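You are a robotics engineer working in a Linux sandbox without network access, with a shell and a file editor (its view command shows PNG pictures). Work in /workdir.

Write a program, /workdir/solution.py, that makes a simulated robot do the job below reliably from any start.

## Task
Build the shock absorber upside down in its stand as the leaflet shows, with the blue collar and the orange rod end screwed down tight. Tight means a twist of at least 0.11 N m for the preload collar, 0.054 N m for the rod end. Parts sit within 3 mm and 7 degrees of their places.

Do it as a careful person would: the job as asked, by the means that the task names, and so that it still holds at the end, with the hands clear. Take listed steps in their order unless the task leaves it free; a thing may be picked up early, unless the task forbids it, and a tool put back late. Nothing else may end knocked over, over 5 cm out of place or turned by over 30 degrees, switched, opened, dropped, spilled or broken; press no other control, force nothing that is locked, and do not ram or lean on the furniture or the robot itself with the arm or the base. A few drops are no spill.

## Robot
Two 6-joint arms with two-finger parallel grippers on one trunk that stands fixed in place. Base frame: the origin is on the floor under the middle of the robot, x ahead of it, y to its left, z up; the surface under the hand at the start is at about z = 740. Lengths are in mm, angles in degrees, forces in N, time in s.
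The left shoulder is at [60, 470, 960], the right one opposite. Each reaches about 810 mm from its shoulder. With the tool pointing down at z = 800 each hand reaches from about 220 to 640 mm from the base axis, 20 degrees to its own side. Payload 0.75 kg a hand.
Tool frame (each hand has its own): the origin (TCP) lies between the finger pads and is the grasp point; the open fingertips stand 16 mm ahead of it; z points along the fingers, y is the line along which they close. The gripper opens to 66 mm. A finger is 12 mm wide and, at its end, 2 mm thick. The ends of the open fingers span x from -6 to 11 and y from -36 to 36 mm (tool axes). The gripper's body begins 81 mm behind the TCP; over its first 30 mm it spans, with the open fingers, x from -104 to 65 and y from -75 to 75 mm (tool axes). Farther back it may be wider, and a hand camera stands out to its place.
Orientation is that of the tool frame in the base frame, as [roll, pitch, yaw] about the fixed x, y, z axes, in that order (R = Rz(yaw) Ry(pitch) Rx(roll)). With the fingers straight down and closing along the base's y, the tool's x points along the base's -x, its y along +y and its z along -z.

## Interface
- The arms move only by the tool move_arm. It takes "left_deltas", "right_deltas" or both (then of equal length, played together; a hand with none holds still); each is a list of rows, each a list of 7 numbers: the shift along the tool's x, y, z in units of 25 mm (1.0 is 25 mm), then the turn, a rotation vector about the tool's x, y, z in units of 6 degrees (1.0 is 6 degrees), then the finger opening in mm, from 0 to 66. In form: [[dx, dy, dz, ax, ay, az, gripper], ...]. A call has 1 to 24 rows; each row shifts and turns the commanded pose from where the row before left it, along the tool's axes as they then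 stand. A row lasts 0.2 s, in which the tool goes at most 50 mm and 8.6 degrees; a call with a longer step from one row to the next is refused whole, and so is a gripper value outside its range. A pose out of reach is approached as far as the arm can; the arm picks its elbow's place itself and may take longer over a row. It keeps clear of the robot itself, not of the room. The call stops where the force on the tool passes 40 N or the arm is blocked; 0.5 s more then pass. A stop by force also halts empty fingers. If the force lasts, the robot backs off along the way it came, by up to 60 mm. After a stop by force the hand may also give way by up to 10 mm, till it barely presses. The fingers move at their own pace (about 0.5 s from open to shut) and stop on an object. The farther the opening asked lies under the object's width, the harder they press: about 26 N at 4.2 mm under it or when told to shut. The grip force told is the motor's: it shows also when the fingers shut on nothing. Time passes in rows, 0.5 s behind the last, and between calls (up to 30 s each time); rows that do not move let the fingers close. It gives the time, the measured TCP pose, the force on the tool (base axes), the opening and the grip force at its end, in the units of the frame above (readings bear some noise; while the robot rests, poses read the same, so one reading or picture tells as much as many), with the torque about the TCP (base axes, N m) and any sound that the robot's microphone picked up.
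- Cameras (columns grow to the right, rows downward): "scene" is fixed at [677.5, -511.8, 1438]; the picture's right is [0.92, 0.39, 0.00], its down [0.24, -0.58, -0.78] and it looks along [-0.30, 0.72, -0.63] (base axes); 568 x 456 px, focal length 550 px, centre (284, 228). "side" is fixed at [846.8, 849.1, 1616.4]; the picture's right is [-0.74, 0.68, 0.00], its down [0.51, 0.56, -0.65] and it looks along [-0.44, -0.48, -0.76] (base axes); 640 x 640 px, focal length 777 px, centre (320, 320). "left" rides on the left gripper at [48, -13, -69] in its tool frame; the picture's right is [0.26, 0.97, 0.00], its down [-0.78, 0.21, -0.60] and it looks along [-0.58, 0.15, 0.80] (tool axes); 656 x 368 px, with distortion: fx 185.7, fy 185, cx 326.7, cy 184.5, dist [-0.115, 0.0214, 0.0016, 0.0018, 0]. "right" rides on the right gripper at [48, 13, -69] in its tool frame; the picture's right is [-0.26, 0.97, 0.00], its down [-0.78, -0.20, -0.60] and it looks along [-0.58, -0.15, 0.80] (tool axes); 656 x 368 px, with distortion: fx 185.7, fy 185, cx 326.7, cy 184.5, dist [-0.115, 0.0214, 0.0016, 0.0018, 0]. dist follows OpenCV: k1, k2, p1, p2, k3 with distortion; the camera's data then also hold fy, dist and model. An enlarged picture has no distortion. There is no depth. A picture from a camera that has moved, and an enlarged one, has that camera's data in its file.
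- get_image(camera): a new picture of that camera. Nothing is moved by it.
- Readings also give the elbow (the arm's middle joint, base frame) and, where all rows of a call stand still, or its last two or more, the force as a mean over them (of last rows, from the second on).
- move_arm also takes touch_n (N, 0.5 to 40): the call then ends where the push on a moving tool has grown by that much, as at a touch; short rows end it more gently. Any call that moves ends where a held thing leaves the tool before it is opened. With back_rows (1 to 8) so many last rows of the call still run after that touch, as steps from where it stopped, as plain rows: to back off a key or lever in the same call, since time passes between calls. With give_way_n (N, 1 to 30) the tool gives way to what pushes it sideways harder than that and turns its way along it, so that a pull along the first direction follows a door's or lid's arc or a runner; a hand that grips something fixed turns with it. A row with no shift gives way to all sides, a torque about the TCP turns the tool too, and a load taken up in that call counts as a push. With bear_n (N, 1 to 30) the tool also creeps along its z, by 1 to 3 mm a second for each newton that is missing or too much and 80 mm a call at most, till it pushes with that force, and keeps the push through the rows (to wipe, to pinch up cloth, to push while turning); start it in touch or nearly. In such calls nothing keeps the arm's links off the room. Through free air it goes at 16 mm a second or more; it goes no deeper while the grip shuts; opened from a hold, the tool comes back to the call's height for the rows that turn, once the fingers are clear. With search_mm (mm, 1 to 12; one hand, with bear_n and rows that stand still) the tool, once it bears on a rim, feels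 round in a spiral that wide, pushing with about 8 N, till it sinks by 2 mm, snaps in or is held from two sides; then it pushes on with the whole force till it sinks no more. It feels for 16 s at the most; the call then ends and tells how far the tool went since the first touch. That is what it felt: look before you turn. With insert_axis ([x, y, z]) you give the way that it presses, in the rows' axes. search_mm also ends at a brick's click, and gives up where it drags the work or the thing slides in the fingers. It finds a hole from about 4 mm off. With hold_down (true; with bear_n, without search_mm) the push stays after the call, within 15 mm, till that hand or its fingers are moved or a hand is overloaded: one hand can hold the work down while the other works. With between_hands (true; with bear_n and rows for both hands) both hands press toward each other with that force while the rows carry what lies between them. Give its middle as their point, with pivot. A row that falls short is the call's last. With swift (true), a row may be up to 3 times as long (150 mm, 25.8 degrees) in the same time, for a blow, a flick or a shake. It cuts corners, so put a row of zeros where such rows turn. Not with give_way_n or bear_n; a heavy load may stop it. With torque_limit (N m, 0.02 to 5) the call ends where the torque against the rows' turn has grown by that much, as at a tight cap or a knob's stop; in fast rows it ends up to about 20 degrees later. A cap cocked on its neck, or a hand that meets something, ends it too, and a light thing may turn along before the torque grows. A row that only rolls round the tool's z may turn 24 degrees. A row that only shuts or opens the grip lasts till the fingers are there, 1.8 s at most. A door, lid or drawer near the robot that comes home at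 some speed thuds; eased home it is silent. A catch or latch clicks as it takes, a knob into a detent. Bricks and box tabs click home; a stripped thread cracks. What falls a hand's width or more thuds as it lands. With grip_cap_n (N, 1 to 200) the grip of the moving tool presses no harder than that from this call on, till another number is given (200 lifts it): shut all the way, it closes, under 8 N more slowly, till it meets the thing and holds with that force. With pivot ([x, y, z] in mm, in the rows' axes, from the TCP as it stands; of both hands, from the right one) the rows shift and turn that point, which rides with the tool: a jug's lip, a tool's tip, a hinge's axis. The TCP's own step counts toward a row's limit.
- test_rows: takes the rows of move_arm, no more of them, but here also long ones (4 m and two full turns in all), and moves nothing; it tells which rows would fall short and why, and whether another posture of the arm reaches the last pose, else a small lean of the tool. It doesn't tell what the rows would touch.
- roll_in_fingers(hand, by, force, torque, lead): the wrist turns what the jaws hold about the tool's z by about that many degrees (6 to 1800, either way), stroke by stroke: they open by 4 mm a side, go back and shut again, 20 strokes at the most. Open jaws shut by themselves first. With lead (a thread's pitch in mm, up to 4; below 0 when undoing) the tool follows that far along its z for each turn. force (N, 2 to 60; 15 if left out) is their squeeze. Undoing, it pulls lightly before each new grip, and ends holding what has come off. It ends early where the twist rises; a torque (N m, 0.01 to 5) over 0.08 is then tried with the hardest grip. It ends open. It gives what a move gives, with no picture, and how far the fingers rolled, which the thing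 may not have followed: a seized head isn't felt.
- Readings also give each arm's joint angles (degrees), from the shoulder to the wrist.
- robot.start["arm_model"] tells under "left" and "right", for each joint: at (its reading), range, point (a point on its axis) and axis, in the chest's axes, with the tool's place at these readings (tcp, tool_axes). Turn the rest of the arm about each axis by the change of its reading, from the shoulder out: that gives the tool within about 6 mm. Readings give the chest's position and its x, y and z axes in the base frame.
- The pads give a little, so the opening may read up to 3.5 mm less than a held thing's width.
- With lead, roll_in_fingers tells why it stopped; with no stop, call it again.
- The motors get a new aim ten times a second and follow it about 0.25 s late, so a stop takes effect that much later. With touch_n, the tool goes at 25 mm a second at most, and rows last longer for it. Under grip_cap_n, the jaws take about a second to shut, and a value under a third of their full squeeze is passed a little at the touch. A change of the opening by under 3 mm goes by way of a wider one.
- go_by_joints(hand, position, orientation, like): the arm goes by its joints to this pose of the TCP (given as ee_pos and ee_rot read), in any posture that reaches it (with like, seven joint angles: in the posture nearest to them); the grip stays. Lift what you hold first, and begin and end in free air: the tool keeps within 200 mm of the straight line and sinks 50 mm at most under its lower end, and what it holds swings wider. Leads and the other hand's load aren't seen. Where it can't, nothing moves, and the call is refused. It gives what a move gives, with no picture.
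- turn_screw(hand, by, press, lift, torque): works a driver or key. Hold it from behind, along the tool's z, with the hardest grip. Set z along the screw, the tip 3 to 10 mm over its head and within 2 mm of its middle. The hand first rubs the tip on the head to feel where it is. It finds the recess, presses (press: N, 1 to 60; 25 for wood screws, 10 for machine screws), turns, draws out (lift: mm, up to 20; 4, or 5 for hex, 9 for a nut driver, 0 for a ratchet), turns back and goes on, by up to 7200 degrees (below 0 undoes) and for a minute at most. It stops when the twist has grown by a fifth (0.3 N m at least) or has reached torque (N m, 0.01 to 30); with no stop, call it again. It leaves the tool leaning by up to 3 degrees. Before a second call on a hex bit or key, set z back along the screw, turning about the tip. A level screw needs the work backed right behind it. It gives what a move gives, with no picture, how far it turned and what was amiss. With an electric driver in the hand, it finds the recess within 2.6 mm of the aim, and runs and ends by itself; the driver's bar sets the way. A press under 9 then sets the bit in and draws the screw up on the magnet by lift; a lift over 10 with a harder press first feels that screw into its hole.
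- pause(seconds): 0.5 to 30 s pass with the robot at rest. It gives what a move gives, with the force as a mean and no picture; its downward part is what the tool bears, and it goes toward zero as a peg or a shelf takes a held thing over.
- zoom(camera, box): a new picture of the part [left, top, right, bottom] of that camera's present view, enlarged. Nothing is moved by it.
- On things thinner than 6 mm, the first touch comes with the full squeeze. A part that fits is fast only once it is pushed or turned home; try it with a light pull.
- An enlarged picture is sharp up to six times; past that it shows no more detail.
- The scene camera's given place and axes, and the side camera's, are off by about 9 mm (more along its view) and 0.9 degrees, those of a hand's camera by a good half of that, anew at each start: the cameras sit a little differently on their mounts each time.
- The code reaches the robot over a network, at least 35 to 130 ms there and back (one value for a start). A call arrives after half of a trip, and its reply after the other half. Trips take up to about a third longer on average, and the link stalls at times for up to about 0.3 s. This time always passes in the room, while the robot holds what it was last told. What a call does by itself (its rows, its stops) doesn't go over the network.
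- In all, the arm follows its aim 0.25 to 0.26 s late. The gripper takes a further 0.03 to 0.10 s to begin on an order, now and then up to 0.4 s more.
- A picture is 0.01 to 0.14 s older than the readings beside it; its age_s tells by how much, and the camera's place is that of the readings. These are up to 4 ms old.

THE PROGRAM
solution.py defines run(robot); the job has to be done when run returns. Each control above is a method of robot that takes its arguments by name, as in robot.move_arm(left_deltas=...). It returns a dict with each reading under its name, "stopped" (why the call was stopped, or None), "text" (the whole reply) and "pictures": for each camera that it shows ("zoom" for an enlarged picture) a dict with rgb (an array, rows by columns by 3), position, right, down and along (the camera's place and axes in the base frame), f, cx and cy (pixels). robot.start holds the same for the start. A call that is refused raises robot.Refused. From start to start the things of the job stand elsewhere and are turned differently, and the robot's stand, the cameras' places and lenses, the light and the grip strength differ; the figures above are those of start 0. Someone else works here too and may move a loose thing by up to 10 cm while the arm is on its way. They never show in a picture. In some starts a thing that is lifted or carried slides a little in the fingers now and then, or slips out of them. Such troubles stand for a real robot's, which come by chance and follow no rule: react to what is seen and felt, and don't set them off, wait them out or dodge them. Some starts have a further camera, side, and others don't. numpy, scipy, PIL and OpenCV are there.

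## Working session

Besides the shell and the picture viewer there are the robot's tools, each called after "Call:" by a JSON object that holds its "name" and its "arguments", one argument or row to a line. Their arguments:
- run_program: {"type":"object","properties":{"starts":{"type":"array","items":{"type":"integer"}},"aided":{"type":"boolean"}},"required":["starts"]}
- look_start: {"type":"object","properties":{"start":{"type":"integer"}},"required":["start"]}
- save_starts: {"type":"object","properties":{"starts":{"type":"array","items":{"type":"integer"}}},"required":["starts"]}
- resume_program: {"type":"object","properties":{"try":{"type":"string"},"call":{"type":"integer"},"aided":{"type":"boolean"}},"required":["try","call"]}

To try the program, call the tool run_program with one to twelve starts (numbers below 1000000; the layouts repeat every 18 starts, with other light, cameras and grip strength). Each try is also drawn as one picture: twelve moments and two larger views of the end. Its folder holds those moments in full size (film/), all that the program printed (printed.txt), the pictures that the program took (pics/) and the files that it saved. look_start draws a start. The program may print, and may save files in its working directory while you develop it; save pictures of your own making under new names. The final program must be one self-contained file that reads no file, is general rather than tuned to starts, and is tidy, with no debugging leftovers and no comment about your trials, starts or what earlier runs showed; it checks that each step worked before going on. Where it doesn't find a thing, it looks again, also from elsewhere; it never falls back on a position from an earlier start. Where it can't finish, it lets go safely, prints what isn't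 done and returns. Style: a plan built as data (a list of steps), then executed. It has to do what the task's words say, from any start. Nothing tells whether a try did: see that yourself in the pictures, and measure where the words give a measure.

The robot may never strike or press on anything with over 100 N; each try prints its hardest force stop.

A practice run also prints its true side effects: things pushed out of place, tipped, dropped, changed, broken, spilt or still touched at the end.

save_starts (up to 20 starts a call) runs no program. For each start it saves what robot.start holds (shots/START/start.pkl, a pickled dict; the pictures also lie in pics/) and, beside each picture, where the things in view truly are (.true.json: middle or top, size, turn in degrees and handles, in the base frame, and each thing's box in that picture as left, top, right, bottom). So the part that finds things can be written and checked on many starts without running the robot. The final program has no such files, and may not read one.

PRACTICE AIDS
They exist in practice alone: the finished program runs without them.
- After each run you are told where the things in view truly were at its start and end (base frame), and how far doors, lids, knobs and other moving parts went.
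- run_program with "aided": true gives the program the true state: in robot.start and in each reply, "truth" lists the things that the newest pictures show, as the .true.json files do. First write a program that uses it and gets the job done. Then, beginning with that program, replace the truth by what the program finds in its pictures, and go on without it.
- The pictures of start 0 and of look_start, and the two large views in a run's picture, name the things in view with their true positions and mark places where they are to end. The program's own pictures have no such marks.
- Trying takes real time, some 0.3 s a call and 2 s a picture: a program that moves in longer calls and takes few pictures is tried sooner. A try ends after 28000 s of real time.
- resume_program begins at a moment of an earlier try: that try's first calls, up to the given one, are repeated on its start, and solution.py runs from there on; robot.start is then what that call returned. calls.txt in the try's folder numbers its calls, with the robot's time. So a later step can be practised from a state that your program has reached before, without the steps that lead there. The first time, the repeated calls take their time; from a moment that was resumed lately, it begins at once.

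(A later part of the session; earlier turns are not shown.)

Call:
{"name": "run_program", "arguments": {
  "starts": [72,73,74,75,76,77,80,81,83,85,86,89],
  "aided": true
}}

```text
start 72: the program ran to its end; ended at 1042 s after 716 calls; force stops 0; side effects: none; picture: runs/025_start72/film.png
truly, at the start (base frame, mm): shock stand middle [352.0, 237.0, 755.0], turned 163.0 degrees; shock body middle [413.0, 45.0, 804.0], turned -90.0 degrees; bump stop middle [320.0, -178.0, 745.0], turned -29.0 degrees; coil spring middle [398.0, 115.0, 772.0], turned -135.0 degrees; spring seat middle [316.0, 12.0, 749.0], turned -116.0 degrees; preload collar middle [299.0, 150.0, 744.0], turned 94.0 degrees; rod end middle [458.0, -77.0, 753.0], turned 86.0 degrees; shock parts holder middle [381.0, -5.0, 751.0], turned -90.0 degrees; transmitter power switch middle [528.0, -108.0, 780.0], turned to -12.0 degrees (shut -12.0, open 12.0); throttle lever middle [540.0, -71.0, 796.0], slid to -0.0 (shut -22.0, open 22.0); steering wheel middle [546.0, -155.0, 789.0], turned to -0.0 degrees (shut -35.0, open 35.0); transmitter battery middle [563.0, -105.0, 786.0], turned -86.0 degrees; radio transmitter middle [557.0, -114.0, 788.0], turned -86.0 degrees; soldering iron middle [602.0, -265.0, 788.0], turned -90.0 degrees; iron cord middle [484.0, -325.0, 748.0]; spare hood middle [561.0, 201.0, 744.0], turned -77.0 degrees
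truly, at the end (base frame, mm): shock stand middle [352.0, 238.0, 755.0], turned 157.0 degrees; shock body middle [352.0, 238.0, 813.0], turned -27.0 degrees; bump stop middle [352.0, 238.0, 832.0], turned 48.0 degrees; coil spring middle [353.0, 239.0, 821.0], turned -123.0 degrees; spring seat middle [352.0, 238.0, 855.0], turned -173.0 degrees; preload collar middle [352.0, 238.0, 785.0], turned 84.0 degrees; rod end middle [352.0, 238.0, 875.0], turned -177.0 degrees; temperature dial middle [412.0, -452.0, 816.0], turned to 0.0 degrees (shut 0.0, open 240.0); soldering station switch middle [394.0, -404.0, 762.0], turned to -12.0 degrees (shut -12.0, open 12.0); leaflet middle [343.0, 601.0, 873.0], turned -89.0 degrees; soldering station middle [517.0, -449.0, 794.0], turned -90.0 degrees; sandpaper sheet middle [333.0, -446.0, 741.0], its own corners [[356.0, -394.0, 740.0], [277.0, -436.0, 740.0], [310.0, -498.0, 740.0], [389.0, -456.0, 740.0]], 100% lying open; left front truck wheel middle [254.0, -606.0, 793.0], turned to 0.0 degrees (shut 0.0, open 360.0); iron cord middle [484.0, -325.0, 748.0]; right front truck wheel middle [446.0, -606.0, 793.0], turned to 0.0 degrees (shut 0.0, open 360.0); spare tailgate middle [543.0, 364.0, 745.0], turned -101.0 degrees
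truly, parts that move: transmitter power switch turns from -12 (shut) to 12 (open) degrees: -12 at the start, -12 to -12 on the way, -12 at the end; throttle lever slides from -22 (shut) to 22 (open) mm: -0 at the start, -0 to -0 on the way, -0 at the end; steering wheel turns from -35 (shut) to 35 (open) degrees: -0 at the start, -0 to -0 on the way, -0 at the end; temperature dial turns from 0 (shut) to 240 (open) degrees: 0 at the start, 0 to 0 on the way, 0 at the end; left tow shackle turns from 0 (shut) to 100 (open) degrees: 0 at the start, 0 to 0 on the way, 0 at the end; right tow shackle turns from 0 (shut) to 100 (open) degrees: 0 at the start, 0 to 0 on the way, 0 at the end; soldering station switch turns from -12 (shut) to 12 (open) degrees: -12 at the start, -12 to -12 on the way, -12 at the end; left steering knuckle turns from -14 (shut) to 14 (open) degrees: 0 at the start, 0 to 0 on the way, 0 at the end
put the spring seat on: the spring seat does not go into its place
The shock absorber is built.

start 73: the program ran to its end; ended at 760 s after 382 calls; force stops 0; side effects: none; picture: runs/025_start73/film.png
truly, at the start (base frame, mm): shock stand middle [459.0, 66.0, 755.0], turned 167.0 degrees; shock body middle [491.0, -60.0, 804.0], turned -93.0 degrees; bump stop middle [413.0, 170.0, 745.0], turned -108.0 degrees; coil spring middle [371.0, -17.0, 753.0], turned -98.0 degrees; spring seat middle [342.0, -277.0, 746.0], turned 93.0 degrees; preload collar middle [326.0, 5.0, 744.0], turned 166.0 degrees; rod end middle [430.0, -110.0, 759.0], turned -109.0 degrees; shock parts holder middle [456.0, -108.0, 751.0], turned -93.0 degrees; throttle lever middle [590.0, -171.0, 796.0], slid to -0.0 (shut -22.0,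 open 22.0); transmitter power switch middle [578.0, -208.0, 780.0], turned to -12.0 degrees (shut -12.0, open 12.0); steering wheel middle [596.0, -255.0, 789.0], turned to -0.0 degrees (shut -35.0, open 35.0); transmitter battery middle [613.0, -205.0, 786.0], turned -86.0 degrees; lamp board jig middle [585.0, -60.0, 749.0], turned -90.0 degrees; radio transmitter middle [607.0, -214.0, 788.0], turned -86.0 degrees; spare tailgate middle [593.0, 264.0, 745.0], turned -101.0 degrees; spare hood middle [611.0, 101.0, 744.0], turned -77.0 degrees
truly, at the end (base frame, mm): shock stand middle [459.0, 67.0, 755.0], turned 163.0 degrees; shock body middle [459.0, 67.0, 813.0], turned -18.0 degrees; bump stop middle [459.0, 67.0, 832.0], turned 141.0 degrees; coil spring middle [368.0, -43.0, 753.0], turned 82.0 degrees; spring seat middle [342.0, -277.0, 746.0], turned 93.0 degrees; preload collar middle [459.0, 67.0, 785.0], turned 86.0 degrees; rod end middle [430.0, -110.0, 759.0], turned -109.0 degrees; leaflet middle [420.0, 516.0, 873.0], turned -89.0 degrees; left tow shackle middle [372.0, -610.0, 827.0], turned to 0.0 degrees (shut 0.0, open 100.0); temperature dial middle [462.0, -552.0, 816.0], turned to 0.0 degrees (shut 0.0, open 240.0); sandpaper sheet middle [383.0, -546.0, 741.0], its own corners [[406.0, -494.0, 740.0], [327.0, -536.0, 740.0], [360.0, -598.0, 740.0], [439.0, -556.0, 740.0]], 100% lying open; soldering station middle [567.0, -549.0, 794.0], turned -90.0 degrees; iron cord middle [534.0, -425.0, 748.0]; left front truck wheel middle [304.0, -706.0, 793.0], turned to 0.0 degrees (shut 0.0, open 360.0); steering wheel middle [596.0, -255.0, 789.0], turned to -0.0 degrees (shut -35.0, open 35.0); soldering iron middle [652.0, -365.0, 788.0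], turned -90.0 degrees
truly, parts that move: throttle lever slides from -22 (shut) to 22 (open) mm: -0 at the start, -0 to -0 on the way, -0 at the end; transmitter power switch turns from -12 (shut) to 12 (open) degrees: -12 at the start, -12 to -12 on the way, -12 at the end; steering wheel turns from -35 (shut) to 35 (open) degrees: -0 at the start, -0 to -0 on the way, -0 at the end; temperature dial turns from 0 (shut) to 240 (open) degrees: 0 at the start, 0 to 0 on the way, 0 at the end; left tow shackle turns from 0 (shut) to 100 (open) degrees: 0 at the start, 0 to 0 on the way, 0 at the end; tie rod slides from -8 (shut) to 8 (open) mm: 0 at the start, 0 to 0 on the way, 0 at the end; left steering knuckle turns from -14 (shut) to 14 (open) degrees: 0 at the start, 0 to 0 on the way, 0 at the end; left front truck wheel turns from 0 (shut) to 360 (open) degrees: 0 at the start, 0 to 0 on the way, 0 at the end
put the coil spring on: the right arm was stopped: it fell short
put the coil spring on: the right arm was stopped: it fell short
put the coil spring on: the right arm was stopped: it fell short
put the coil spring on: the right arm was stopped: it fell short
put the coil spring on: the left arm was stopped: it fell short
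Not done: put the coil spring on; put the spring seat on; put the rod end on; screw the rod end tight; take the hands clear

start 74: the program ran to its end; ended at 1179 s after 791 calls; force stops 0; side effects: none; picture: runs/025_start74/film.png
truly, at the start (base frame, mm): shock stand middle [482.0, 187.0, 755.0], turned -66.0 degrees; shock body middle [512.0, 31.0, 804.0], turned -94.0 degrees; bump stop middle [449.0, -140.0, 745.0], turned 140.0 degrees; coil spring middle [370.0, 1.0, 772.0], turned -21.0 degrees; spring seat middle [519.0, -194.0, 746.0], turned 39.0 degrees; preload collar middle [534.0, -58.0, 750.0], turned -67.0 degrees; rod end middle [384.0, -66.0, 753.0], turned 83.0 degrees; shock parts holder middle [476.0, -16.0, 751.0], turned -94.0 degrees
truly, at the end (base frame, mm): shock stand middle [483.0, 187.0, 755.0], turned -74.0 degrees; shock body middle [483.0, 187.0, 813.0], turned -77.0 degrees; bump stop middle [483.0, 187.0, 832.0], turned -141.0 degrees; coil spring middle [483.0, 187.0, 821.0], turned -10.0 degrees; spring seat middle [483.0, 187.0, 855.0], turned 15.0 degrees; preload collar middle [483.0, 187.0, 785.0], turned 34.0 degrees; rod end middle [483.0, 187.0, 875.0], turned -16.0 degrees; leaflet middle [442.0, 508.0, 873.0], turned -90.0 degrees; right tow shackle middle [478.0, -560.0, 827.0], turned to 0.0 degrees (shut 0.0, open 100.0); temperature dial middle [512.0, -502.0, 816.0], turned to 0.0 degrees (shut 0.0, open 240.0); soldering station switch middle [494.0, -454.0, 762.0], turned to -12.0 degrees (shut -12.0, open 12.0); sandpaper sheet middle [433.0, -496.0, 741.0], its own corners [[456.0, -444.0, 740.0], [377.0, -486.0, 740.0], [410.0, -548.0, 740.0], [489.0, -506.0, 740.0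]], 100% lying open; left front truck wheel middle [354.0, -656.0, 793.0], turned to 0.0 degrees (shut 0.0, open 360.0); soldering station middle [617.0, -499.0, 794.0], turned -90.0 degrees
truly, parts that move: temperature dial turns from 0 (shut) to 240 (open) degrees: 0 at the start, 0 to 0 on the way, 0 at the end; soldering station switch turns from -12 (shut) to 12 (open) degrees: -12 at the start, -12 to -12 on the way, -12 at the end; right tow shackle turns from 0 (shut) to 100 (open) degrees: 0 at the start, 0 to 0 on the way, 0 at the end; left front truck wheel turns from 0 (shut) to 360 (open) degrees: 0 at the start, 0 to 0 on the way, 0 at the end; throttle lever slides from -22 (shut) to 22 (open) mm: -0 at the start, -0 to -0 on the way, -0 at the end; steering wheel turns from -35 (shut) to 35 (open) degrees: -0 at the start, -0 to -0 on the way, -0 at the end; transmitter power switch turns from -12 (shut) to 12 (open) degrees: -12 at the start, -12 to -12 on the way, -12 at the end
The shock absorber is built.

start 75: the program ran to its end; ended at 1019 s after 702 calls; force stops 0; side effects: none; picture: runs/025_start75/film.png
truly, at the start (base frame, mm): shock stand middle [375.0, 116.0, 755.0], turned 62.0 degrees; shock body middle [389.0, -75.0, 804.0], turned -80.0 degrees; bump stop middle [462.0, -5.0, 745.0], turned 61.0 degrees; coil spring middle [388.0, 14.0, 772.0], turned 71.0 degrees; spring seat middle [469.0, -85.0, 746.0], turned 104.0 degrees; preload collar middle [312.0, -206.0, 748.0], turned 169.0 degrees; rod end middle [252.0, 12.0, 753.0], turned 57.0 degrees; shock parts holder middle [366.0, -130.0, 751.0], turned -80.0 degrees; leaflet middle [360.0, 445.0, 873.0], turned -89.0 degrees; spare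 tailgate middle [543.0, 214.0, 745.0], turned -101.0 degrees; throttle lever middle [540.0, -221.0, 796.0], slid to -0.0 (shut -22.0, open 22.0); spare hood middle [561.0, 51.0, 744.0], turned -77.0 degrees; lamp board jig middle [535.0, -110.0, 749.0], turned -90.0 degrees; transmitter power switch middle [528.0, -258.0, 780.0], turned to -12.0 degrees (shut -12.0, open 12.0); transmitter battery middle [563.0, -255.0, 786.0], turned -86.0 degrees; roof hatch middle [543.0, 363.0, 744.0], turned -73.0 degrees
truly, at the end (base frame, mm): shock stand middle [377.0, 117.0, 755.0], turned 55.0 degrees; shock body middle [377.0, 117.0, 813.0], turned 53.0 degrees; bump stop middle [377.0, 117.0, 832.0], turned 135.0 degrees; coil spring middle [377.0, 116.0, 821.0], turned 63.0 degrees; spring seat middle [377.0, 117.0, 855.0], turned 113.0 degrees; preload collar middle [377.0, 117.0, 785.0], turned 137.0 degrees; rod end middle [377.0, 117.0, 875.0], turned 172.0 degrees; leaflet middle [360.0, 445.0, 873.0], turned -89.0 degrees; temperature dial middle [412.0, -602.0, 816.0], turned to 0.0 degrees (shut 0.0, open 240.0); left tow shackle middle [322.0, -660.0, 827.0], turned to 0.0 degrees (shut 0.0, open 100.0); soldering station switch middle [394.0, -554.0, 762.0], turned to -12.0 degrees (shut -12.0, open 12.0); right tow shackle middle [378.0, -660.0, 827.0], turned to 0.0 degrees (shut 0.0, open 100.0); soldering station middle [517.0, -599.0, 794.0], turned -90.0 degrees; steering wheel middle [546.0, -305.0, 789.0], turned to -0.0 degrees (shut -35.0, open 35.0); iron cord middle [484.0, -475.0, 748.0]; transmitter power switch middle [528.0, -258.0, 780.0], turned to -12.0 degrees (shut -12.0, open 12.0)
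truly, parts that move: throttle lever slides from -22 (shut) to 22 (open) mm: -0 at the start, -0 to -0 on the way, -0 at the end; transmitter power switch turns from -12 (shut) to 12 (open) degrees: -12 at the start, -12 to -12 on the way, -12 at the end; steering wheel turns from -35 (shut) to 35 (open) degrees: -0 at the start, -0 to -0 on the way, -0 at the end; temperature dial turns from 0 (shut) to 240 (open) degrees: 0 at the start, 0 to 0 on the way, 0 at the end; soldering station switch turns from -12 (shut) to 12 (open) degrees: -12 at the start, -12 to -12 on the way, -12 at the end; left tow shackle turns from 0 (shut) to 100 (open) degrees: 0 at the start, 0 to 0 on the way, 0 at the end; right tow shackle turns from 0 (shut) to 100 (open) degrees: 0 at the start, 0 to 0 on the way, 0 at the end
The shock absorber is built.

start 76: the program ran to its end; ended at 1051 s after 719 calls; force stops 0; side effects: none; picture: runs/025_start76/film.png
truly, at the start (base frame, mm): shock stand middle [447.0, 132.0, 755.0], turned 74.0 degrees; shock body middle [487.0, -40.0, 804.0], turned -93.0 degrees; bump stop middle [454.0, -255.0, 745.0], turned 82.0 degrees; coil spring middle [326.0, -37.0, 772.0], turned 96.0 degrees; spring seat middle [340.0, 133.0, 746.0], turned 23.0 degrees; preload collar middle [529.0, 40.0, 744.0], turned 99.0 degrees; rod end middle [294.0, -116.0, 753.0], turned 100.0 degrees; shock parts holder middle [452.0, -89.0, 751.0], turned -93.0 degrees; throttle lever middle [590.0, -171.0, 796.0], slid to -0.0 (shut -22.0, open 22.0); transmitter power switch middle [578.0, -208.0, 780.0], turned to -12.0 degrees (shut -12.0, open 12.0); lamp board jig middle [585.0, -60.0, 749.0], turned -90.0 degrees; transmitter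 battery middle [613.0, -205.0, 786.0], turned -86.0 degrees; steering wheel middle [596.0, -255.0, 789.0], turned to -0.0 degrees (shut -35.0, open 35.0); radio transmitter middle [607.0, -214.0, 788.0], turned -86.0 degrees; leaflet middle [423.0, 438.0, 873.0], turned -90.0 degrees; spare hood middle [611.0, 101.0, 744.0], turned -77.0 degrees
truly, at the end (base frame, mm): shock stand middle [448.0, 97.0, 755.0], turned 66.0 degrees; shock body middle [448.0, 97.0, 813.0], turned -117.0 degrees; bump stop middle [448.0, 97.0, 832.0], turned -138.0 degrees; coil spring middle [447.0, 97.0, 821.0], turned 104.0 degrees; spring seat middle [447.0, 97.0, 855.0], turned 133.0 degrees; preload collar middle [448.0, 97.0, 785.0], turned -54.0 degrees; rod end middle [448.0, 97.0, 875.0], turned -177.0 degrees; leaflet middle [423.0, 438.0, 873.0], turned -90.0 degrees; left tow shackle middle [372.0, -610.0, 827.0], turned to 0.0 degrees (shut 0.0, open 100.0); temperature dial middle [462.0, -552.0, 816.0], turned to 0.0 degrees (shut 0.0, open 240.0); soldering station switch middle [444.0, -504.0, 762.0], turned to -12.0 degrees (shut -12.0, open 12.0); sandpaper sheet middle [383.0, -546.0, 741.0], its own corners [[406.0, -494.0, 740.0], [327.0, -536.0, 740.0], [360.0, -598.0, 740.0], [439.0, -556.0, 740.0]], 100% lying open; soldering station middle [567.0, -549.0, 794.0], turned -90.0 degrees; iron cord middle [534.0, -425.0, 748.0]; left front truck wheel middle [304.0, -706.0, 793.0], turned to 0.0 degrees (shut 0.0, open 360.0)
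truly, parts that move: throttle lever slides from -22 (shut) to 22 (open) mm: -0 at the start, -0 to -0 on the way, -0 at the end; transmitter power switch turns from -12 (shut) to 12 (open) degrees: -12 at the start, -12 to -12 on the way, -12 at the end; steering wheel turns from -35 (shut) to 35 (open) degrees: -0 at the start, -0 to -0 on the way, -0 at the end; soldering station switch turns from -12 (shut) to 12 (open) degrees: -12 at the start, -12 to -12 on the way, -12 at the end; left tow shackle turns from 0 (shut) to 100 (open) degrees: 0 at the start, 0 to 0 on the way, 0 at the end; tie rod slides from -8 (shut) to 8 (open) mm: 0 at the start, 0 to 0 on the way, 0 at the end; left steering knuckle turns from -14 (shut) to 14 (open) degrees: 0 at the start, 0 to 0 on the way, 0 at the end; left front truck wheel turns from 0 (shut) to 360 (open) degrees: 0 at the start, 0 to 0 on the way, 0 at the end
The shock absorber is built.

start 77: the program ran to its end; ended at 1003 s after 687 calls; force stops 0; side effects: none; picture: runs/025_start77/film.png
truly, at the start (base frame, mm): shock stand middle [487.0, 139.0, 755.0], turned -93.0 degrees; shock body middle [539.0, -13.0, 804.0], turned -92.0 degrees; bump stop middle [394.0, 109.0, 745.0], turned 109.0 degrees; coil spring middle [366.0, 7.0, 772.0], turned 95.0 degrees; spring seat middle [443.0, 19.0, 749.0], turned -59.0 degrees; preload collar middle [500.0, -139.0, 750.0], turned -133.0 degrees; rod end middle [350.0, 46.0, 753.0], turned 44.0 degrees; shock parts holder middle [505.0, -62.0, 751.0], turned -92.0 degrees; leaflet middle [447.0, 486.0, 873.0], turned -87.0 degrees; throttle lever middle [640.0, -121.0, 796.0], slid to -0.0 (shut -22.0, open 22.0); transmitter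 power switch middle [628.0, -158.0, 780.0], turned to -12.0 degrees (shut -12.0, open 12.0); lamp board jig middle [635.0, -10.0, 749.0], turned -90.0 degrees; transmitter battery middle [663.0, -155.0, 786.0], turned -86.0 degrees; steering wheel middle [646.0, -205.0, 789.0], turned to -0.0 degrees (shut -35.0, open 35.0); radio transmitter middle [657.0, -164.0, 788.0], turned -86.0 degrees; lamp lead middle [700.0, -47.0, 744.0]
truly, at the end (base frame, mm): shock stand middle [494.0, 135.0, 755.0], turned -99.0 degrees; shock body middle [494.0, 135.0, 813.0], turned -103.0 degrees; bump stop middle [494.0, 135.0, 832.0], turned -173.0 degrees; coil spring middle [494.0, 135.0, 821.0], turned 108.0 degrees; spring seat middle [494.0, 135.0, 855.0], turned 58.0 degrees; preload collar middle [494.0, 135.0, 785.0], turned -102.0 degrees; rod end middle [494.0, 135.0, 875.0], turned -132.0 degrees; leaflet middle [447.0, 486.0, 873.0], turned -87.0 degrees; soldering station switch middle [494.0, -454.0, 762.0], turned to -12.0 degrees (shut -12.0, open 12.0); sandpaper sheet middle [433.0, -496.0, 741.0], its own corners [[456.0, -444.0, 740.0], [377.0, -486.0, 740.0], [410.0, -548.0, 740.0], [489.0, -506.0, 740.0]], 100% lying open; left front truck wheel middle [354.0, -656.0, 793.0], turned to 0.0 degrees (shut 0.0, open 360.0); soldering station middle [617.0, -500.0, 794.0], turned -90.0 degrees
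truly, parts that move: throttle lever slides from -22 (shut) to 22 (open) mm: -0 at the start, -0 to -0 on the way, -0 at the end; transmitter power switch turns from -12 (shut) to 12 (open) degrees: -12 at the start, -12 to -12 on the way, -12 at the end; steering wheel turns from -35 (shut) to 35 (open) degrees: -0 at the start, -0 to -0 on the way, -0 at the end; soldering station switch turns from -12 (shut) to 12 (open) degrees: -12 at the start, -12 to -12 on the way, -12 at the end; left tow shackle turns from 0 (shut) to 100 (open) degrees: 0 at the start, 0 to 0 on the way, 0 at the end; tie rod slides from -8 (shut) to 8 (open) mm: 0 at the start, 0 to 0 on the way, 0 at the end; left front truck wheel turns from 0 (shut) to 360 (open) degrees: 0 at the start, 0 to 0 on the way, 0 at the end; left steering knuckle turns from -14 (shut) to 14 (open) degrees: 0 at the start, 0 to 0 on the way, 0 at the end
The shock absorber is built.

start 80: the program ran to its end; ended at 1410 s after 942 calls; force stops 0; side effects: none; picture: runs/025_start80/film.png
truly, at the start (base frame, mm): shock stand middle [436.0, 225.0, 755.0], turned -62.0 degrees; shock body middle [471.0, -16.0, 804.0], turned -90.0 degrees; bump stop middle [452.0, 33.0, 746.0], turned -2.0 degrees; coil spring middle [502.0, 88.0, 772.0], turned 104.0 degrees; spring seat middle [323.0, -188.0, 746.0], turned -121.0 degrees; preload collar middle [468.0, -276.0, 744.0], turned -143.0 degrees; rod end middle [360.0, -82.0, 753.0], turned -108.0 degrees; shock parts holder middle [439.0, -66.0, 751.0], turned -90.0 degrees; throttle lever middle [590.0, -121.0, 796.0], slid to -0.0 (shut -22.0, open 22.0); transmitter power switch middle [578.0, -158.0, 780.0], turned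 to -12.0 degrees (shut -12.0, open 12.0); steering wheel middle [596.0, -205.0, 789.0], turned to -0.0 degrees (shut -35.0, open 35.0); transmitter battery middle [613.0, -155.0, 786.0], turned -86.0 degrees; spare hood middle [611.0, 150.0, 744.0], turned -77.0 degrees; radio transmitter middle [607.0, -164.0, 788.0], turned -86.0 degrees; spare tailgate middle [593.0, 314.0, 745.0], turned -101.0 degrees; lamp board jig middle [585.0, -10.0, 749.0], turned -90.0 degrees
truly, at the end (base frame, mm): shock stand middle [436.0, 224.0, 755.0], turned -67.0 degrees; shock body middle [436.0, 224.0, 813.0], turned -70.0 degrees; bump stop middle [436.0, 224.0, 832.0], turned -14.0 degrees; coil spring middle [436.0, 225.0, 821.0], turned 96.0 degrees; spring seat middle [436.0, 225.0, 855.0], turned -114.0 degrees; preload collar middle [436.0, 224.0, 785.0], turned -149.0 degrees; rod end middle [436.0, 224.0, 875.0], turned 5.0 degrees; temperature dial middle [462.0, -502.0, 816.0], turned to 0.0 degrees (shut 0.0, open 240.0); leaflet middle [408.0, 565.0, 873.0], turned -93.0 degrees; sandpaper sheet middle [383.0, -496.0, 741.0], its own corners [[406.0, -444.0, 740.0], [327.0, -486.0, 740.0], [360.0, -548.0, 740.0], [439.0, -506.0, 740.0]], 100% lying open; soldering station middle [567.0, -500.0, 794.0], turned -90.0 degrees; left front truck wheel middle [304.0, -656.0, 793.0], turned to 0.0 degrees (shut 0.0, open 360.0); iron cord middle [534.0, -375.0, 748.0]
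truly, parts that move: throttle lever slides from -22 (shut) to 22 (open) mm: -0 at the start, -0 to -0 on the way, -0 at the end; transmitter power switch turns from -12 (shut) to 12 (open) degrees: -12 at the start, -12 to -12 on the way, -12 at the end; steering wheel turns from -35 (shut) to 35 (open) degrees: -0 at the start, -0 to -0 on the way, -0 at the end; temperature dial turns from 0 (shut) to 240 (open) degrees: 0 at the start, 0 to 0 on the way, 0 at the end; left tow shackle turns from 0 (shut) to 100 (open) degrees: 0 at the start, 0 to 0 on the way, 0 at the end; right tow shackle turns from 0 (shut) to 100 (open) degrees: 0 at the start, 0 to 0 on the way, 0 at the end; left front truck wheel turns from 0 (shut) to 360 (open) degrees: 0 at the start, 0 to 0 on the way, 0 at the end; soldering station switch turns from -12 (shut) to 12 (open) degrees: -12 at the start, -12 to -12 on the way, -12 at the end
put the rod end on: the fingers missed the rod end
The shock absorber is built.

start 81: the program ran to its end; ended at 1389 s after 922 calls; force stops 0; side effects: none; picture: runs/025_start81/film.png
truly, at the start (base frame, mm): shock stand middle [502.0, 119.0, 755.0], turned 50.0 degrees; shock body middle [533.0, 1.0, 804.0], turned -93.0 degrees; bump stop middle [444.0, -51.0, 751.0], turned -149.0 degrees; coil spring middle [367.0, -3.0, 772.0], turned 68.0 degrees; spring seat middle [547.0, -181.0, 746.0], turned 172.0 degrees; preload collar middle [478.0, -154.0, 744.0], turned 76.0 degrees; rod end middle [517.0, -80.0, 759.0], turned -102.0 degrees; shock parts holder middle [499.0, -48.0, 751.0], turned -93.0 degrees; transmitter power switch middle [628.0, -158.0, 780.0], turned to -12.0 degrees (shut -12.0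, open 12.0); steering wheel middle [646.0, -205.0, 789.0], turned to -0.0 degrees (shut -35.0, open 35.0); throttle lever middle [640.0, -121.0, 796.0], slid to -0.0 (shut -22.0, open 22.0); soldering station switch middle [494.0, -454.0, 762.0], turned to -12.0 degrees (shut -12.0, open 12.0); transmitter battery middle [663.0, -155.0, 786.0], turned -86.0 degrees; radio transmitter middle [657.0, -164.0, 788.0], turned -86.0 degrees; iron cord middle [584.0, -375.0, 748.0]; temperature dial middle [512.0, -502.0, 816.0], turned to 0.0 degrees (shut 0.0, open 240.0)
truly, at the end (base frame, mm): shock stand middle [511.0, 119.0, 755.0], turned 57.0 degrees; shock body middle [511.0, 119.0, 813.0], turned -126.0 degrees; bump stop middle [511.0, 119.0, 832.0], turned -119.0 degrees; coil spring middle [511.0, 119.0, 821.0], turned 88.0 degrees; spring seat middle [511.0, 119.0, 855.0], turned 135.0 degrees; preload collar middle [511.0, 119.0, 785.0], turned -20.0 degrees; rod end middle [511.0, 119.0, 875.0], turned 55.0 degrees; leaflet middle [449.0, 504.0, 873.0], turned -96.0 degrees; temperature dial middle [512.0, -502.0, 816.0], turned to 0.0 degrees (shut 0.0, open 240.0); soldering station switch middle [494.0, -454.0, 762.0], turned to -12.0 degrees (shut -12.0, open 12.0); sandpaper sheet middle [433.0, -496.0, 741.0], its own corners [[456.0, -444.0, 740.0], [377.0, -486.0, 740.0], [410.0, -548.0, 740.0], [489.0, -506.0, 740.0]], 100% lying open; left front truck wheel middle [354.0, -656.0, 793.0], turned to 0.0 degrees (shut 0.0, open 360.0); soldering station middle [617.0, -500.0, 794.0], turned -90.0 degrees
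truly, parts that move: transmitter power switch turns from -12 (shut) to 12 (open) degrees: -12 at the start, -12 to -12 on the way, -12 at the end; steering wheel turns from -35 (shut) to 35 (open) degrees: -0 at the start, -0 to -0 on the way, -0 at the end; throttle lever slides from -22 (shut) to 22 (open) mm: -0 at the start, -0 to -0 on the way, -0 at the end; soldering station switch turns from -12 (shut) to 12 (open) degrees: -12 at the start, -12 to -12 on the way, -12 at the end; temperature dial turns from 0 (shut) to 240 (open) degrees: 0 at the start, 0 to 0 on the way, 0 at the end; left tow shackle turns from 0 (shut) to 100 (open) degrees: 0 at the start, 0 to 0 on the way, 0 at the end; right tow shackle turns from 0 (shut) to 100 (open) degrees: 0 at the start, 0 to 0 on the way, 0 at the end; left front truck wheel turns from 0 (shut) to 360 (open) degrees: 0 at the start, 0 to 0 on the way, 0 at the end
put the rod end on: the rod end does not go into its place
put the rod end on: the rod end does not go into its place
The shock absorber is built.

start 83: the program ran to its end; ended at 1284 s after 794 calls; force stops 0; side effects: none; picture: runs/025_start83/film.png
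truly, at the start (base frame, mm): shock stand middle [363.0, 130.0, 755.0], turned -123.0 degrees; shock body middle [483.0, -77.0, 804.0], turned -94.0 degrees; bump stop middle [453.0, 190.0, 745.0], turned -49.0 degrees; coil spring middle [491.0, 0.0, 752.0], turned 175.0 degrees; spring seat middle [315.0, -82.0, 746.0], turned 4.0 degrees; preload collar middle [501.0, -205.0, 750.0], turned 99.0 degrees; rod end middle [444.0, -109.0, 759.0], turned 90.0 degrees; shock parts holder middle [448.0, -125.0, 751.0], turned -94.0 degrees; throttle lever middle [590.0, -171.0, 796.0], slid to -0.0 (shut -22.0, open 22.0); transmitter power switch middle [578.0, -208.0, 780.0], turned to -12.0 degrees (shut -12.0, open 12.0); leaflet middle [407.0, 448.0, 873.0], turned -96.0 degrees; transmitter battery middle [613.0, -205.0, 786.0], turned -86.0 degrees; steering wheel middle [596.0, -255.0, 789.0], turned to -0.0 degrees (shut -35.0, open 35.0); lamp board jig middle [585.0, -60.0, 749.0], turned -90.0 degrees; radio transmitter middle [607.0, -214.0, 788.0], turned -86.0 degrees; lamp lead middle [650.0, -97.0, 744.0]
truly, at the end (base frame, mm): shock stand middle [366.0, 130.0, 755.0], turned -130.0 degrees; shock body middle [366.0, 130.0, 813.0], turned -133.0 degrees; bump stop middle [366.0, 129.0, 832.0], turned -11.0 degrees; coil spring middle [366.0, 130.0, 821.0], turned -32.0 degrees; spring seat middle [367.0, 130.0, 855.0], turned 51.0 degrees; preload collar middle [366.0, 130.0, 785.0], turned 108.0 degrees; rod end middle [366.0, 130.0, 875.0], turned 167.0 degrees; leaflet middle [407.0, 448.0, 873.0], turned -96.0 degrees; left tow shackle middle [372.0, -610.0, 827.0], turned to 0.0 degrees (shut 0.0, open 100.0); temperature dial middle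 [462.0, -552.0, 816.0], turned to 0.0 degrees (shut 0.0, open 240.0); right tow shackle middle [428.0, -610.0, 827.0], turned to 0.0 degrees (shut 0.0, open 100.0); soldering station switch middle [444.0, -504.0, 762.0], turned to -12.0 degrees (shut -12.0, open 12.0); sandpaper sheet middle [383.0, -546.0, 741.0], its own corners [[406.0, -494.0, 740.0], [327.0, -536.0, 740.0], [360.0, -598.0, 740.0], [439.0, -556.0, 740.0]], 100% lying open; soldering station middle [567.0, -550.0, 794.0], turned -90.0 degrees; tie rod middle [388.0, -673.0, 806.0], slid to 0.0 (shut -8.0, open 8.0); iron cord middle [534.0, -425.0, 748.0]
truly, parts that move: throttle lever slides from -22 (shut) to 22 (open) mm: -0 at the start, -0 to -0 on the way, -0 at the end; transmitter power switch turns from -12 (shut) to 12 (open) degrees: -12 at the start, -12 to -12 on the way, -12 at the end; steering wheel turns from -35 (shut) to 35 (open) degrees: -0 at the start, -0 to -0 on the way, -0 at the end; temperature dial turns from 0 (shut) to 240 (open) degrees: 0 at the start, 0 to 0 on the way, 0 at the end; soldering station switch turns from -12 (shut) to 12 (open) degrees: -12 at the start, -12 to -12 on the way, -12 at the end; left tow shackle turns from 0 (shut) to 100 (open) degrees: 0 at the start, 0 to 0 on the way, 0 at the end; right tow shackle turns from 0 (shut) to 100 (open) degrees: 0 at the start, 0 to 0 on the way, 0 at the end; tie rod slides from -8 (shut) to 8 (open) mm: 0 at the start, 0 to 0 on the way, 0 at the end
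put the shock body into the stand: the holder is not where it was
put the rod end on: the rod end does not go into its place
The shock absorber is built.

start 85: the program ran to its end; ended at 1280 s after 794 calls; force stops 0; side effects: none; picture: runs/025_start85/film.png
truly, at the start (base frame, mm): shock stand middle [465.0, 11.0, 755.0], turned 103.0 degrees; shock body middle [473.0, -102.0, 804.0], turned -90.0 degrees; bump stop middle [449.0, -313.0, 745.0], turned 44.0 degrees; coil spring middle [378.0, 60.0, 772.0], turned -139.0 degrees; spring seat middle [500.0, -318.0, 746.0], turned -4.0 degrees; preload collar middle [322.0, -131.0, 744.0], turned -127.0 degrees; rod end middle [331.0, 1.0, 753.0], turned 168.0 degrees; steering wheel middle [596.0, -305.0, 789.0], turned to -0.0 degrees (shut -35.0, open 35.0); transmitter power switch middle [578.0, -258.0, 780.0], turned to -12.0 degrees (shut -12.0, open 12.0); throttle lever middle [590.0, -221.0, 796.0], slid to -0.0 (shut -22.0, open 22.0); shock parts holder middle [440.0, -152.0, 751.0], turned -90.0 degrees; transmitter battery middle [613.0, -255.0, 786.0], turned -86.0 degrees; radio transmitter middle [607.0, -264.0, 788.0], turned -86.0 degrees; temperature dial middle [462.0, -602.0, 816.0], turned to 0.0 degrees (shut 0.0, open 240.0); soldering station switch middle [444.0, -554.0, 762.0], turned to -12.0 degrees (shut -12.0, open 12.0); soldering iron middle [652.0, -415.0, 788.0], turned -90.0 degrees
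truly, at the end (base frame, mm): shock stand middle [447.0, 38.0, 755.0], turned 101.0 degrees; shock body middle [447.0, 38.0, 813.0], turned -80.0 degrees; bump stop middle [447.0, 38.0, 832.0], turned -178.0 degrees; coil spring middle [447.0, 39.0, 821.0], turned -104.0 degrees; spring seat middle [447.0, 38.0, 855.0], turned 176.0 degrees; preload collar middle [447.0, 38.0, 785.0], turned -3.0 degrees; rod end middle [329.0, 31.0, 753.0], turned 119.0 degrees; leaflet middle [400.0, 423.0, 873.0], turned -86.0 degrees; temperature dial middle [462.0, -602.0, 816.0], turned to 0.0 degrees (shut 0.0, open 240.0); left tow shackle middle [372.0, -660.0, 827.0], turned to 0.0 degrees (shut 0.0, open 100.0); soldering station switch middle [444.0, -554.0, 762.0], turned to -12.0 degrees (shut -12.0, open 12.0); right tow shackle middle [428.0, -660.0, 827.0], turned to 0.0 degrees (shut 0.0, open 100.0); soldering station middle [567.0, -600.0, 794.0], turned -90.0 degrees; sandpaper sheet middle [383.0, -596.0, 741.0], its own corners [[406.0, -544.0, 740.0], [327.0, -586.0, 740.0], [360.0, -648.0, 740.0], [439.0, -606.0, 740.0]], 100% lying open; iron cord middle [534.0, -475.0, 748.0]; steering wheel middle [596.0, -305.0, 789.0], turned to -0.0 degrees (shut -35.0, open 35.0)
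truly, parts that move: steering wheel turns from -35 (shut) to 35 (open) degrees: -0 at the start, -0 to -0 on the way, -0 at the end; transmitter power switch turns from -12 (shut) to 12 (open) degrees: -12 at the start, -12 to -12 on the way, -12 at the end; throttle lever slides from -22 (shut) to 22 (open) mm: -0 at the start, -0 to -0 on the way, -0 at the end; temperature dial turns from 0 (shut) to 240 (open) degrees: 0 at the start, 0 to 0 on the way, 0 at the end; soldering station switch turns from -12 (shut) to 12 (open) degrees: -12 at the start, -12 to -12 on the way, -12 at the end; left tow shackle turns from 0 (shut) to 100 (open) degrees: 0 at the start, 0 to 0 on the way, 0 at the end; right tow shackle turns from 0 (shut) to 100 (open) degrees: 0 at the start, 0 to 0 on the way, 0 at the end
put the rod end on: the fingers missed the rod end
put the rod end on: the fingers missed the rod end
put the rod end on: the fingers missed the rod end
put the rod end on: the fingers missed the rod end
put the rod end on: the fingers missed the rod end
Not done: put the rod end on; screw the rod end tight; take the hands clear

start 86: the program ran to its end; ended at 1366 s after 844 calls; force stops 0; side effects: none; picture: runs/025_start86/film.png
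truly, at the start (base frame, mm): shock stand middle [341.0, 84.0, 755.0], turned -82.0 degrees; shock body middle [403.0, -114.0, 804.0], turned -94.0 degrees; bump stop middle [263.0, 14.0, 745.0], turned 31.0 degrees; coil spring middle [412.0, -330.0, 772.0], turned -99.0 degrees; spring seat middle [350.0, -57.0, 746.0], turned -142.0 degrees; preload collar middle [251.0, -195.0, 744.0], turned -1.0 degrees; rod end middle [450.0, -20.0, 753.0], turned 143.0 degrees; shock parts holder middle [367.0, -162.0, 751.0], turned -94.0 degrees; leaflet middle [366.0, 366.0, 873.0], turned -91.0 degrees; throttle lever middle [540.0, -221.0, 796.0], slid to -0.0 (shut -22.0, open 22.0); spare tailgate middle [543.0, 214.0, 745.0], turned -101.0 degrees; lamp board jig middle [535.0, -110.0, 749.0], turned -90.0 degrees; transmitter power switch middle [528.0, -258.0, 780.0], turned to -12.0 degrees (shut -12.0, open 12.0); spare hood middle [561.0, 50.0, 744.0], turned -77.0 degrees; transmitter battery middle [563.0, -255.0, 786.0], turned -86.0 degrees; radio transmitter middle [557.0, -264.0, 788.0], turned -86.0 degrees
truly, at the end (base frame, mm): shock stand middle [331.0, 44.0, 755.0], turned -90.0 degrees; shock body middle [331.0, 44.0, 813.0], turned 86.0 degrees; bump stop middle [331.0, 44.0, 832.0], turned 103.0 degrees; coil spring middle [331.0, 44.0, 821.0], turned -1.0 degrees; spring seat middle [331.0, 44.0, 855.0], turned -132.0 degrees; preload collar middle [331.0, 44.0, 785.0], turned 59.0 degrees; rod end middle [331.0, 44.0, 875.0], turned 164.0 degrees; leaflet middle [366.0, 366.0, 873.0], turned -91.0 degrees; temperature dial middle [412.0, -602.0, 816.0], turned to 0.0 degrees (shut 0.0, open 240.0); left tow shackle middle [322.0,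 -660.0, 827.0], turned to 0.0 degrees (shut 0.0, open 100.0); soldering station switch middle [394.0, -554.0, 762.0], turned to -12.0 degrees (shut -12.0, open 12.0); right tow shackle middle [378.0, -660.0, 827.0], turned to 0.0 degrees (shut 0.0, open 100.0); soldering station middle [517.0, -600.0, 794.0], turned -90.0 degrees; iron cord middle [484.0, -475.0, 748.0]; steering wheel middle [546.0, -305.0, 789.0], turned to -0.0 degrees (shut -35.0, open 35.0); sandpaper sheet middle [333.0, -596.0, 741.0], its own corners [[356.0, -544.0, 740.0], [277.0, -586.0, 740.0], [310.0, -648.0, 740.0], [389.0, -606.0, 740.0]], 100% lying open
truly, parts that move: throttle lever slides from -22 (shut) to 22 (open) mm: -0 at the start, -0 to -0 on the way, -0 at the end; transmitter power switch turns from -12 (shut) to 12 (open) degrees: -12 at the start, -12 to -12 on the way, -12 at the end; steering wheel turns from -35 (shut) to 35 (open) degrees: -0 at the start, -0 to -0 on the way, -0 at the end; temperature dial turns from 0 (shut) to 240 (open) degrees: 0 at the start, 0 to 0 on the way, 0 at the end; soldering station switch turns from -12 (shut) to 12 (open) degrees: -12 at the start, -12 to -12 on the way, -12 at the end; left tow shackle turns from 0 (shut) to 100 (open) degrees: 0 at the start, 0 to 0 on the way, 0 at the end; right tow shackle turns from 0 (shut) to 100 (open) degrees: 0 at the start, 0 to 0 on the way, 0 at the end
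put the rod end on: the rod end is not where it was
put the rod end on: the rod end is not where it was
The shock absorber is built.

start 89: the program ran to its end; ended at 424 s after 221 calls; force stops 0; side effects: none; picture: runs/025_start89/film.png
truly, at the start (base frame, mm): shock stand middle [346.0, 226.0, 755.0], turned -167.0 degrees; shock body middle [366.0, -10.0, 804.0], turned -83.0 degrees; bump stop middle [239.0, 42.0, 745.0], turned 61.0 degrees; coil spring middle [270.0, -205.0, 772.0], turned -144.0 degrees; spring seat middle [323.0, 75.0, 746.0], turned 89.0 degrees; preload collar middle [232.0, -50.0, 744.0], turned -9.0 degrees; rod end middle [398.0, 92.0, 753.0], turned -134.0 degrees; leaflet middle [286.0, 510.0, 873.0], turned -91.0 degrees; shock parts holder middle [341.0, -64.0, 751.0], turned -83.0 degrees; throttle lever middle [490.0, -121.0, 796.0], slid to -0.0 (shut -22.0, open 22.0); roof hatch middle [493.0, 463.0, 744.0], turned -73.0 degrees; spare tailgate middle [493.0, 314.0, 745.0], turned -101.0 degrees; transmitter power switch middle [478.0, -158.0, 780.0], turned to -12.0 degrees (shut -12.0, open 12.0); lamp board jig middle [485.0, -10.0, 749.0], turned -90.0 degrees; nylon mount block middle [478.0, 572.0, 753.0], turned -109.0 degrees; transmitter battery middle [513.0, -155.0, 786.0], turned -86.0 degrees
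truly, at the end (base frame, mm): shock stand middle [357.0, 190.0, 755.0], turned -167.0 degrees; shock body middle [357.0, 190.0, 813.0], turned 10.0 degrees; bump stop middle [239.0, 42.0, 745.0], turned 61.0 degrees; coil spring middle [270.0, -205.0, 772.0], turned -144.0 degrees; spring seat middle [323.0, 75.0, 746.0], turned 89.0 degrees; preload collar middle [204.0, 40.0, 744.0], turned -30.0 degrees; rod end middle [398.0, 92.0, 753.0], turned -134.0 degrees; leaflet middle [286.0, 510.0, 873.0], turned -91.0 degrees; temperature dial middle [362.0, -502.0, 816.0], turned to 0.0 degrees (shut 0.0, open 240.0); left tow shackle middle [272.0, -560.0, 827.0], turned to 0.0 degrees (shut 0.0, open 100.0); soldering station middle [467.0, -500.0, 794.0], turned -90.0 degrees; sandpaper sheet middle [283.0, -496.0, 741.0], its own corners [[306.0, -444.0, 740.0], [227.0, -486.0, 740.0], [260.0, -548.0, 740.0], [339.0, -506.0, 740.0]], 100% lying open; iron cord middle [434.0, -375.0, 748.0]; tie rod middle [288.0, -623.0, 806.0], slid to 0.0 (shut -8.0, open 8.0); soldering iron middle [552.0, -315.0, 788.0], turned -90.0 degrees; steering wheel middle [496.0, -205.0, 789.0], turned to -0.0 degrees (shut -35.0, open 35.0)
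truly, parts that move: throttle lever slides from -22 (shut) to 22 (open) mm: -0 at the start, -0 to -0 on the way, -0 at the end; transmitter power switch turns from -12 (shut) to 12 (open) degrees: -12 at the start, -12 to -12 on the way, -12 at the end; steering wheel turns from -35 (shut) to 35 (open) degrees: -0 at the start, -0 to -0 on the way, -0 at the end; temperature dial turns from 0 (shut) to 240 (open) degrees: 0 at the start, 0 to 0 on the way, 0 at the end; right tow shackle turns from 0 (shut) to 100 (open) degrees: 0 at the start, 0 to 0 on the way, 0 at the end; left tow shackle turns from 0 (shut) to 100 (open) degrees: 0 at the start, 0 to 0 on the way, 0 at the end; left steering knuckle turns from -14 (shut) to 14 (open) degrees: 0 at the start, 0 to 0 on the way, 0 at the end; tie rod slides from -8 (shut) to 8 (open) mm: 0 at the start, 0 to 0 on the way, 0 at the end
put the preload collar on: the preload collar is not where it was
put the preload collar on: the left arm was stopped: it fell short
put the preload collar on: the left arm was stopped: it fell short
put the preload collar on: the left arm was stopped: it fell short
put the preload collar on: the left arm was stopped: it fell short
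Not done: put the preload collar on; screw the preload collar tight; put the bump stop on; put the coil spring on; put the spring seat on; put the rod end on; screw the rod end tight; take the hands clear
```

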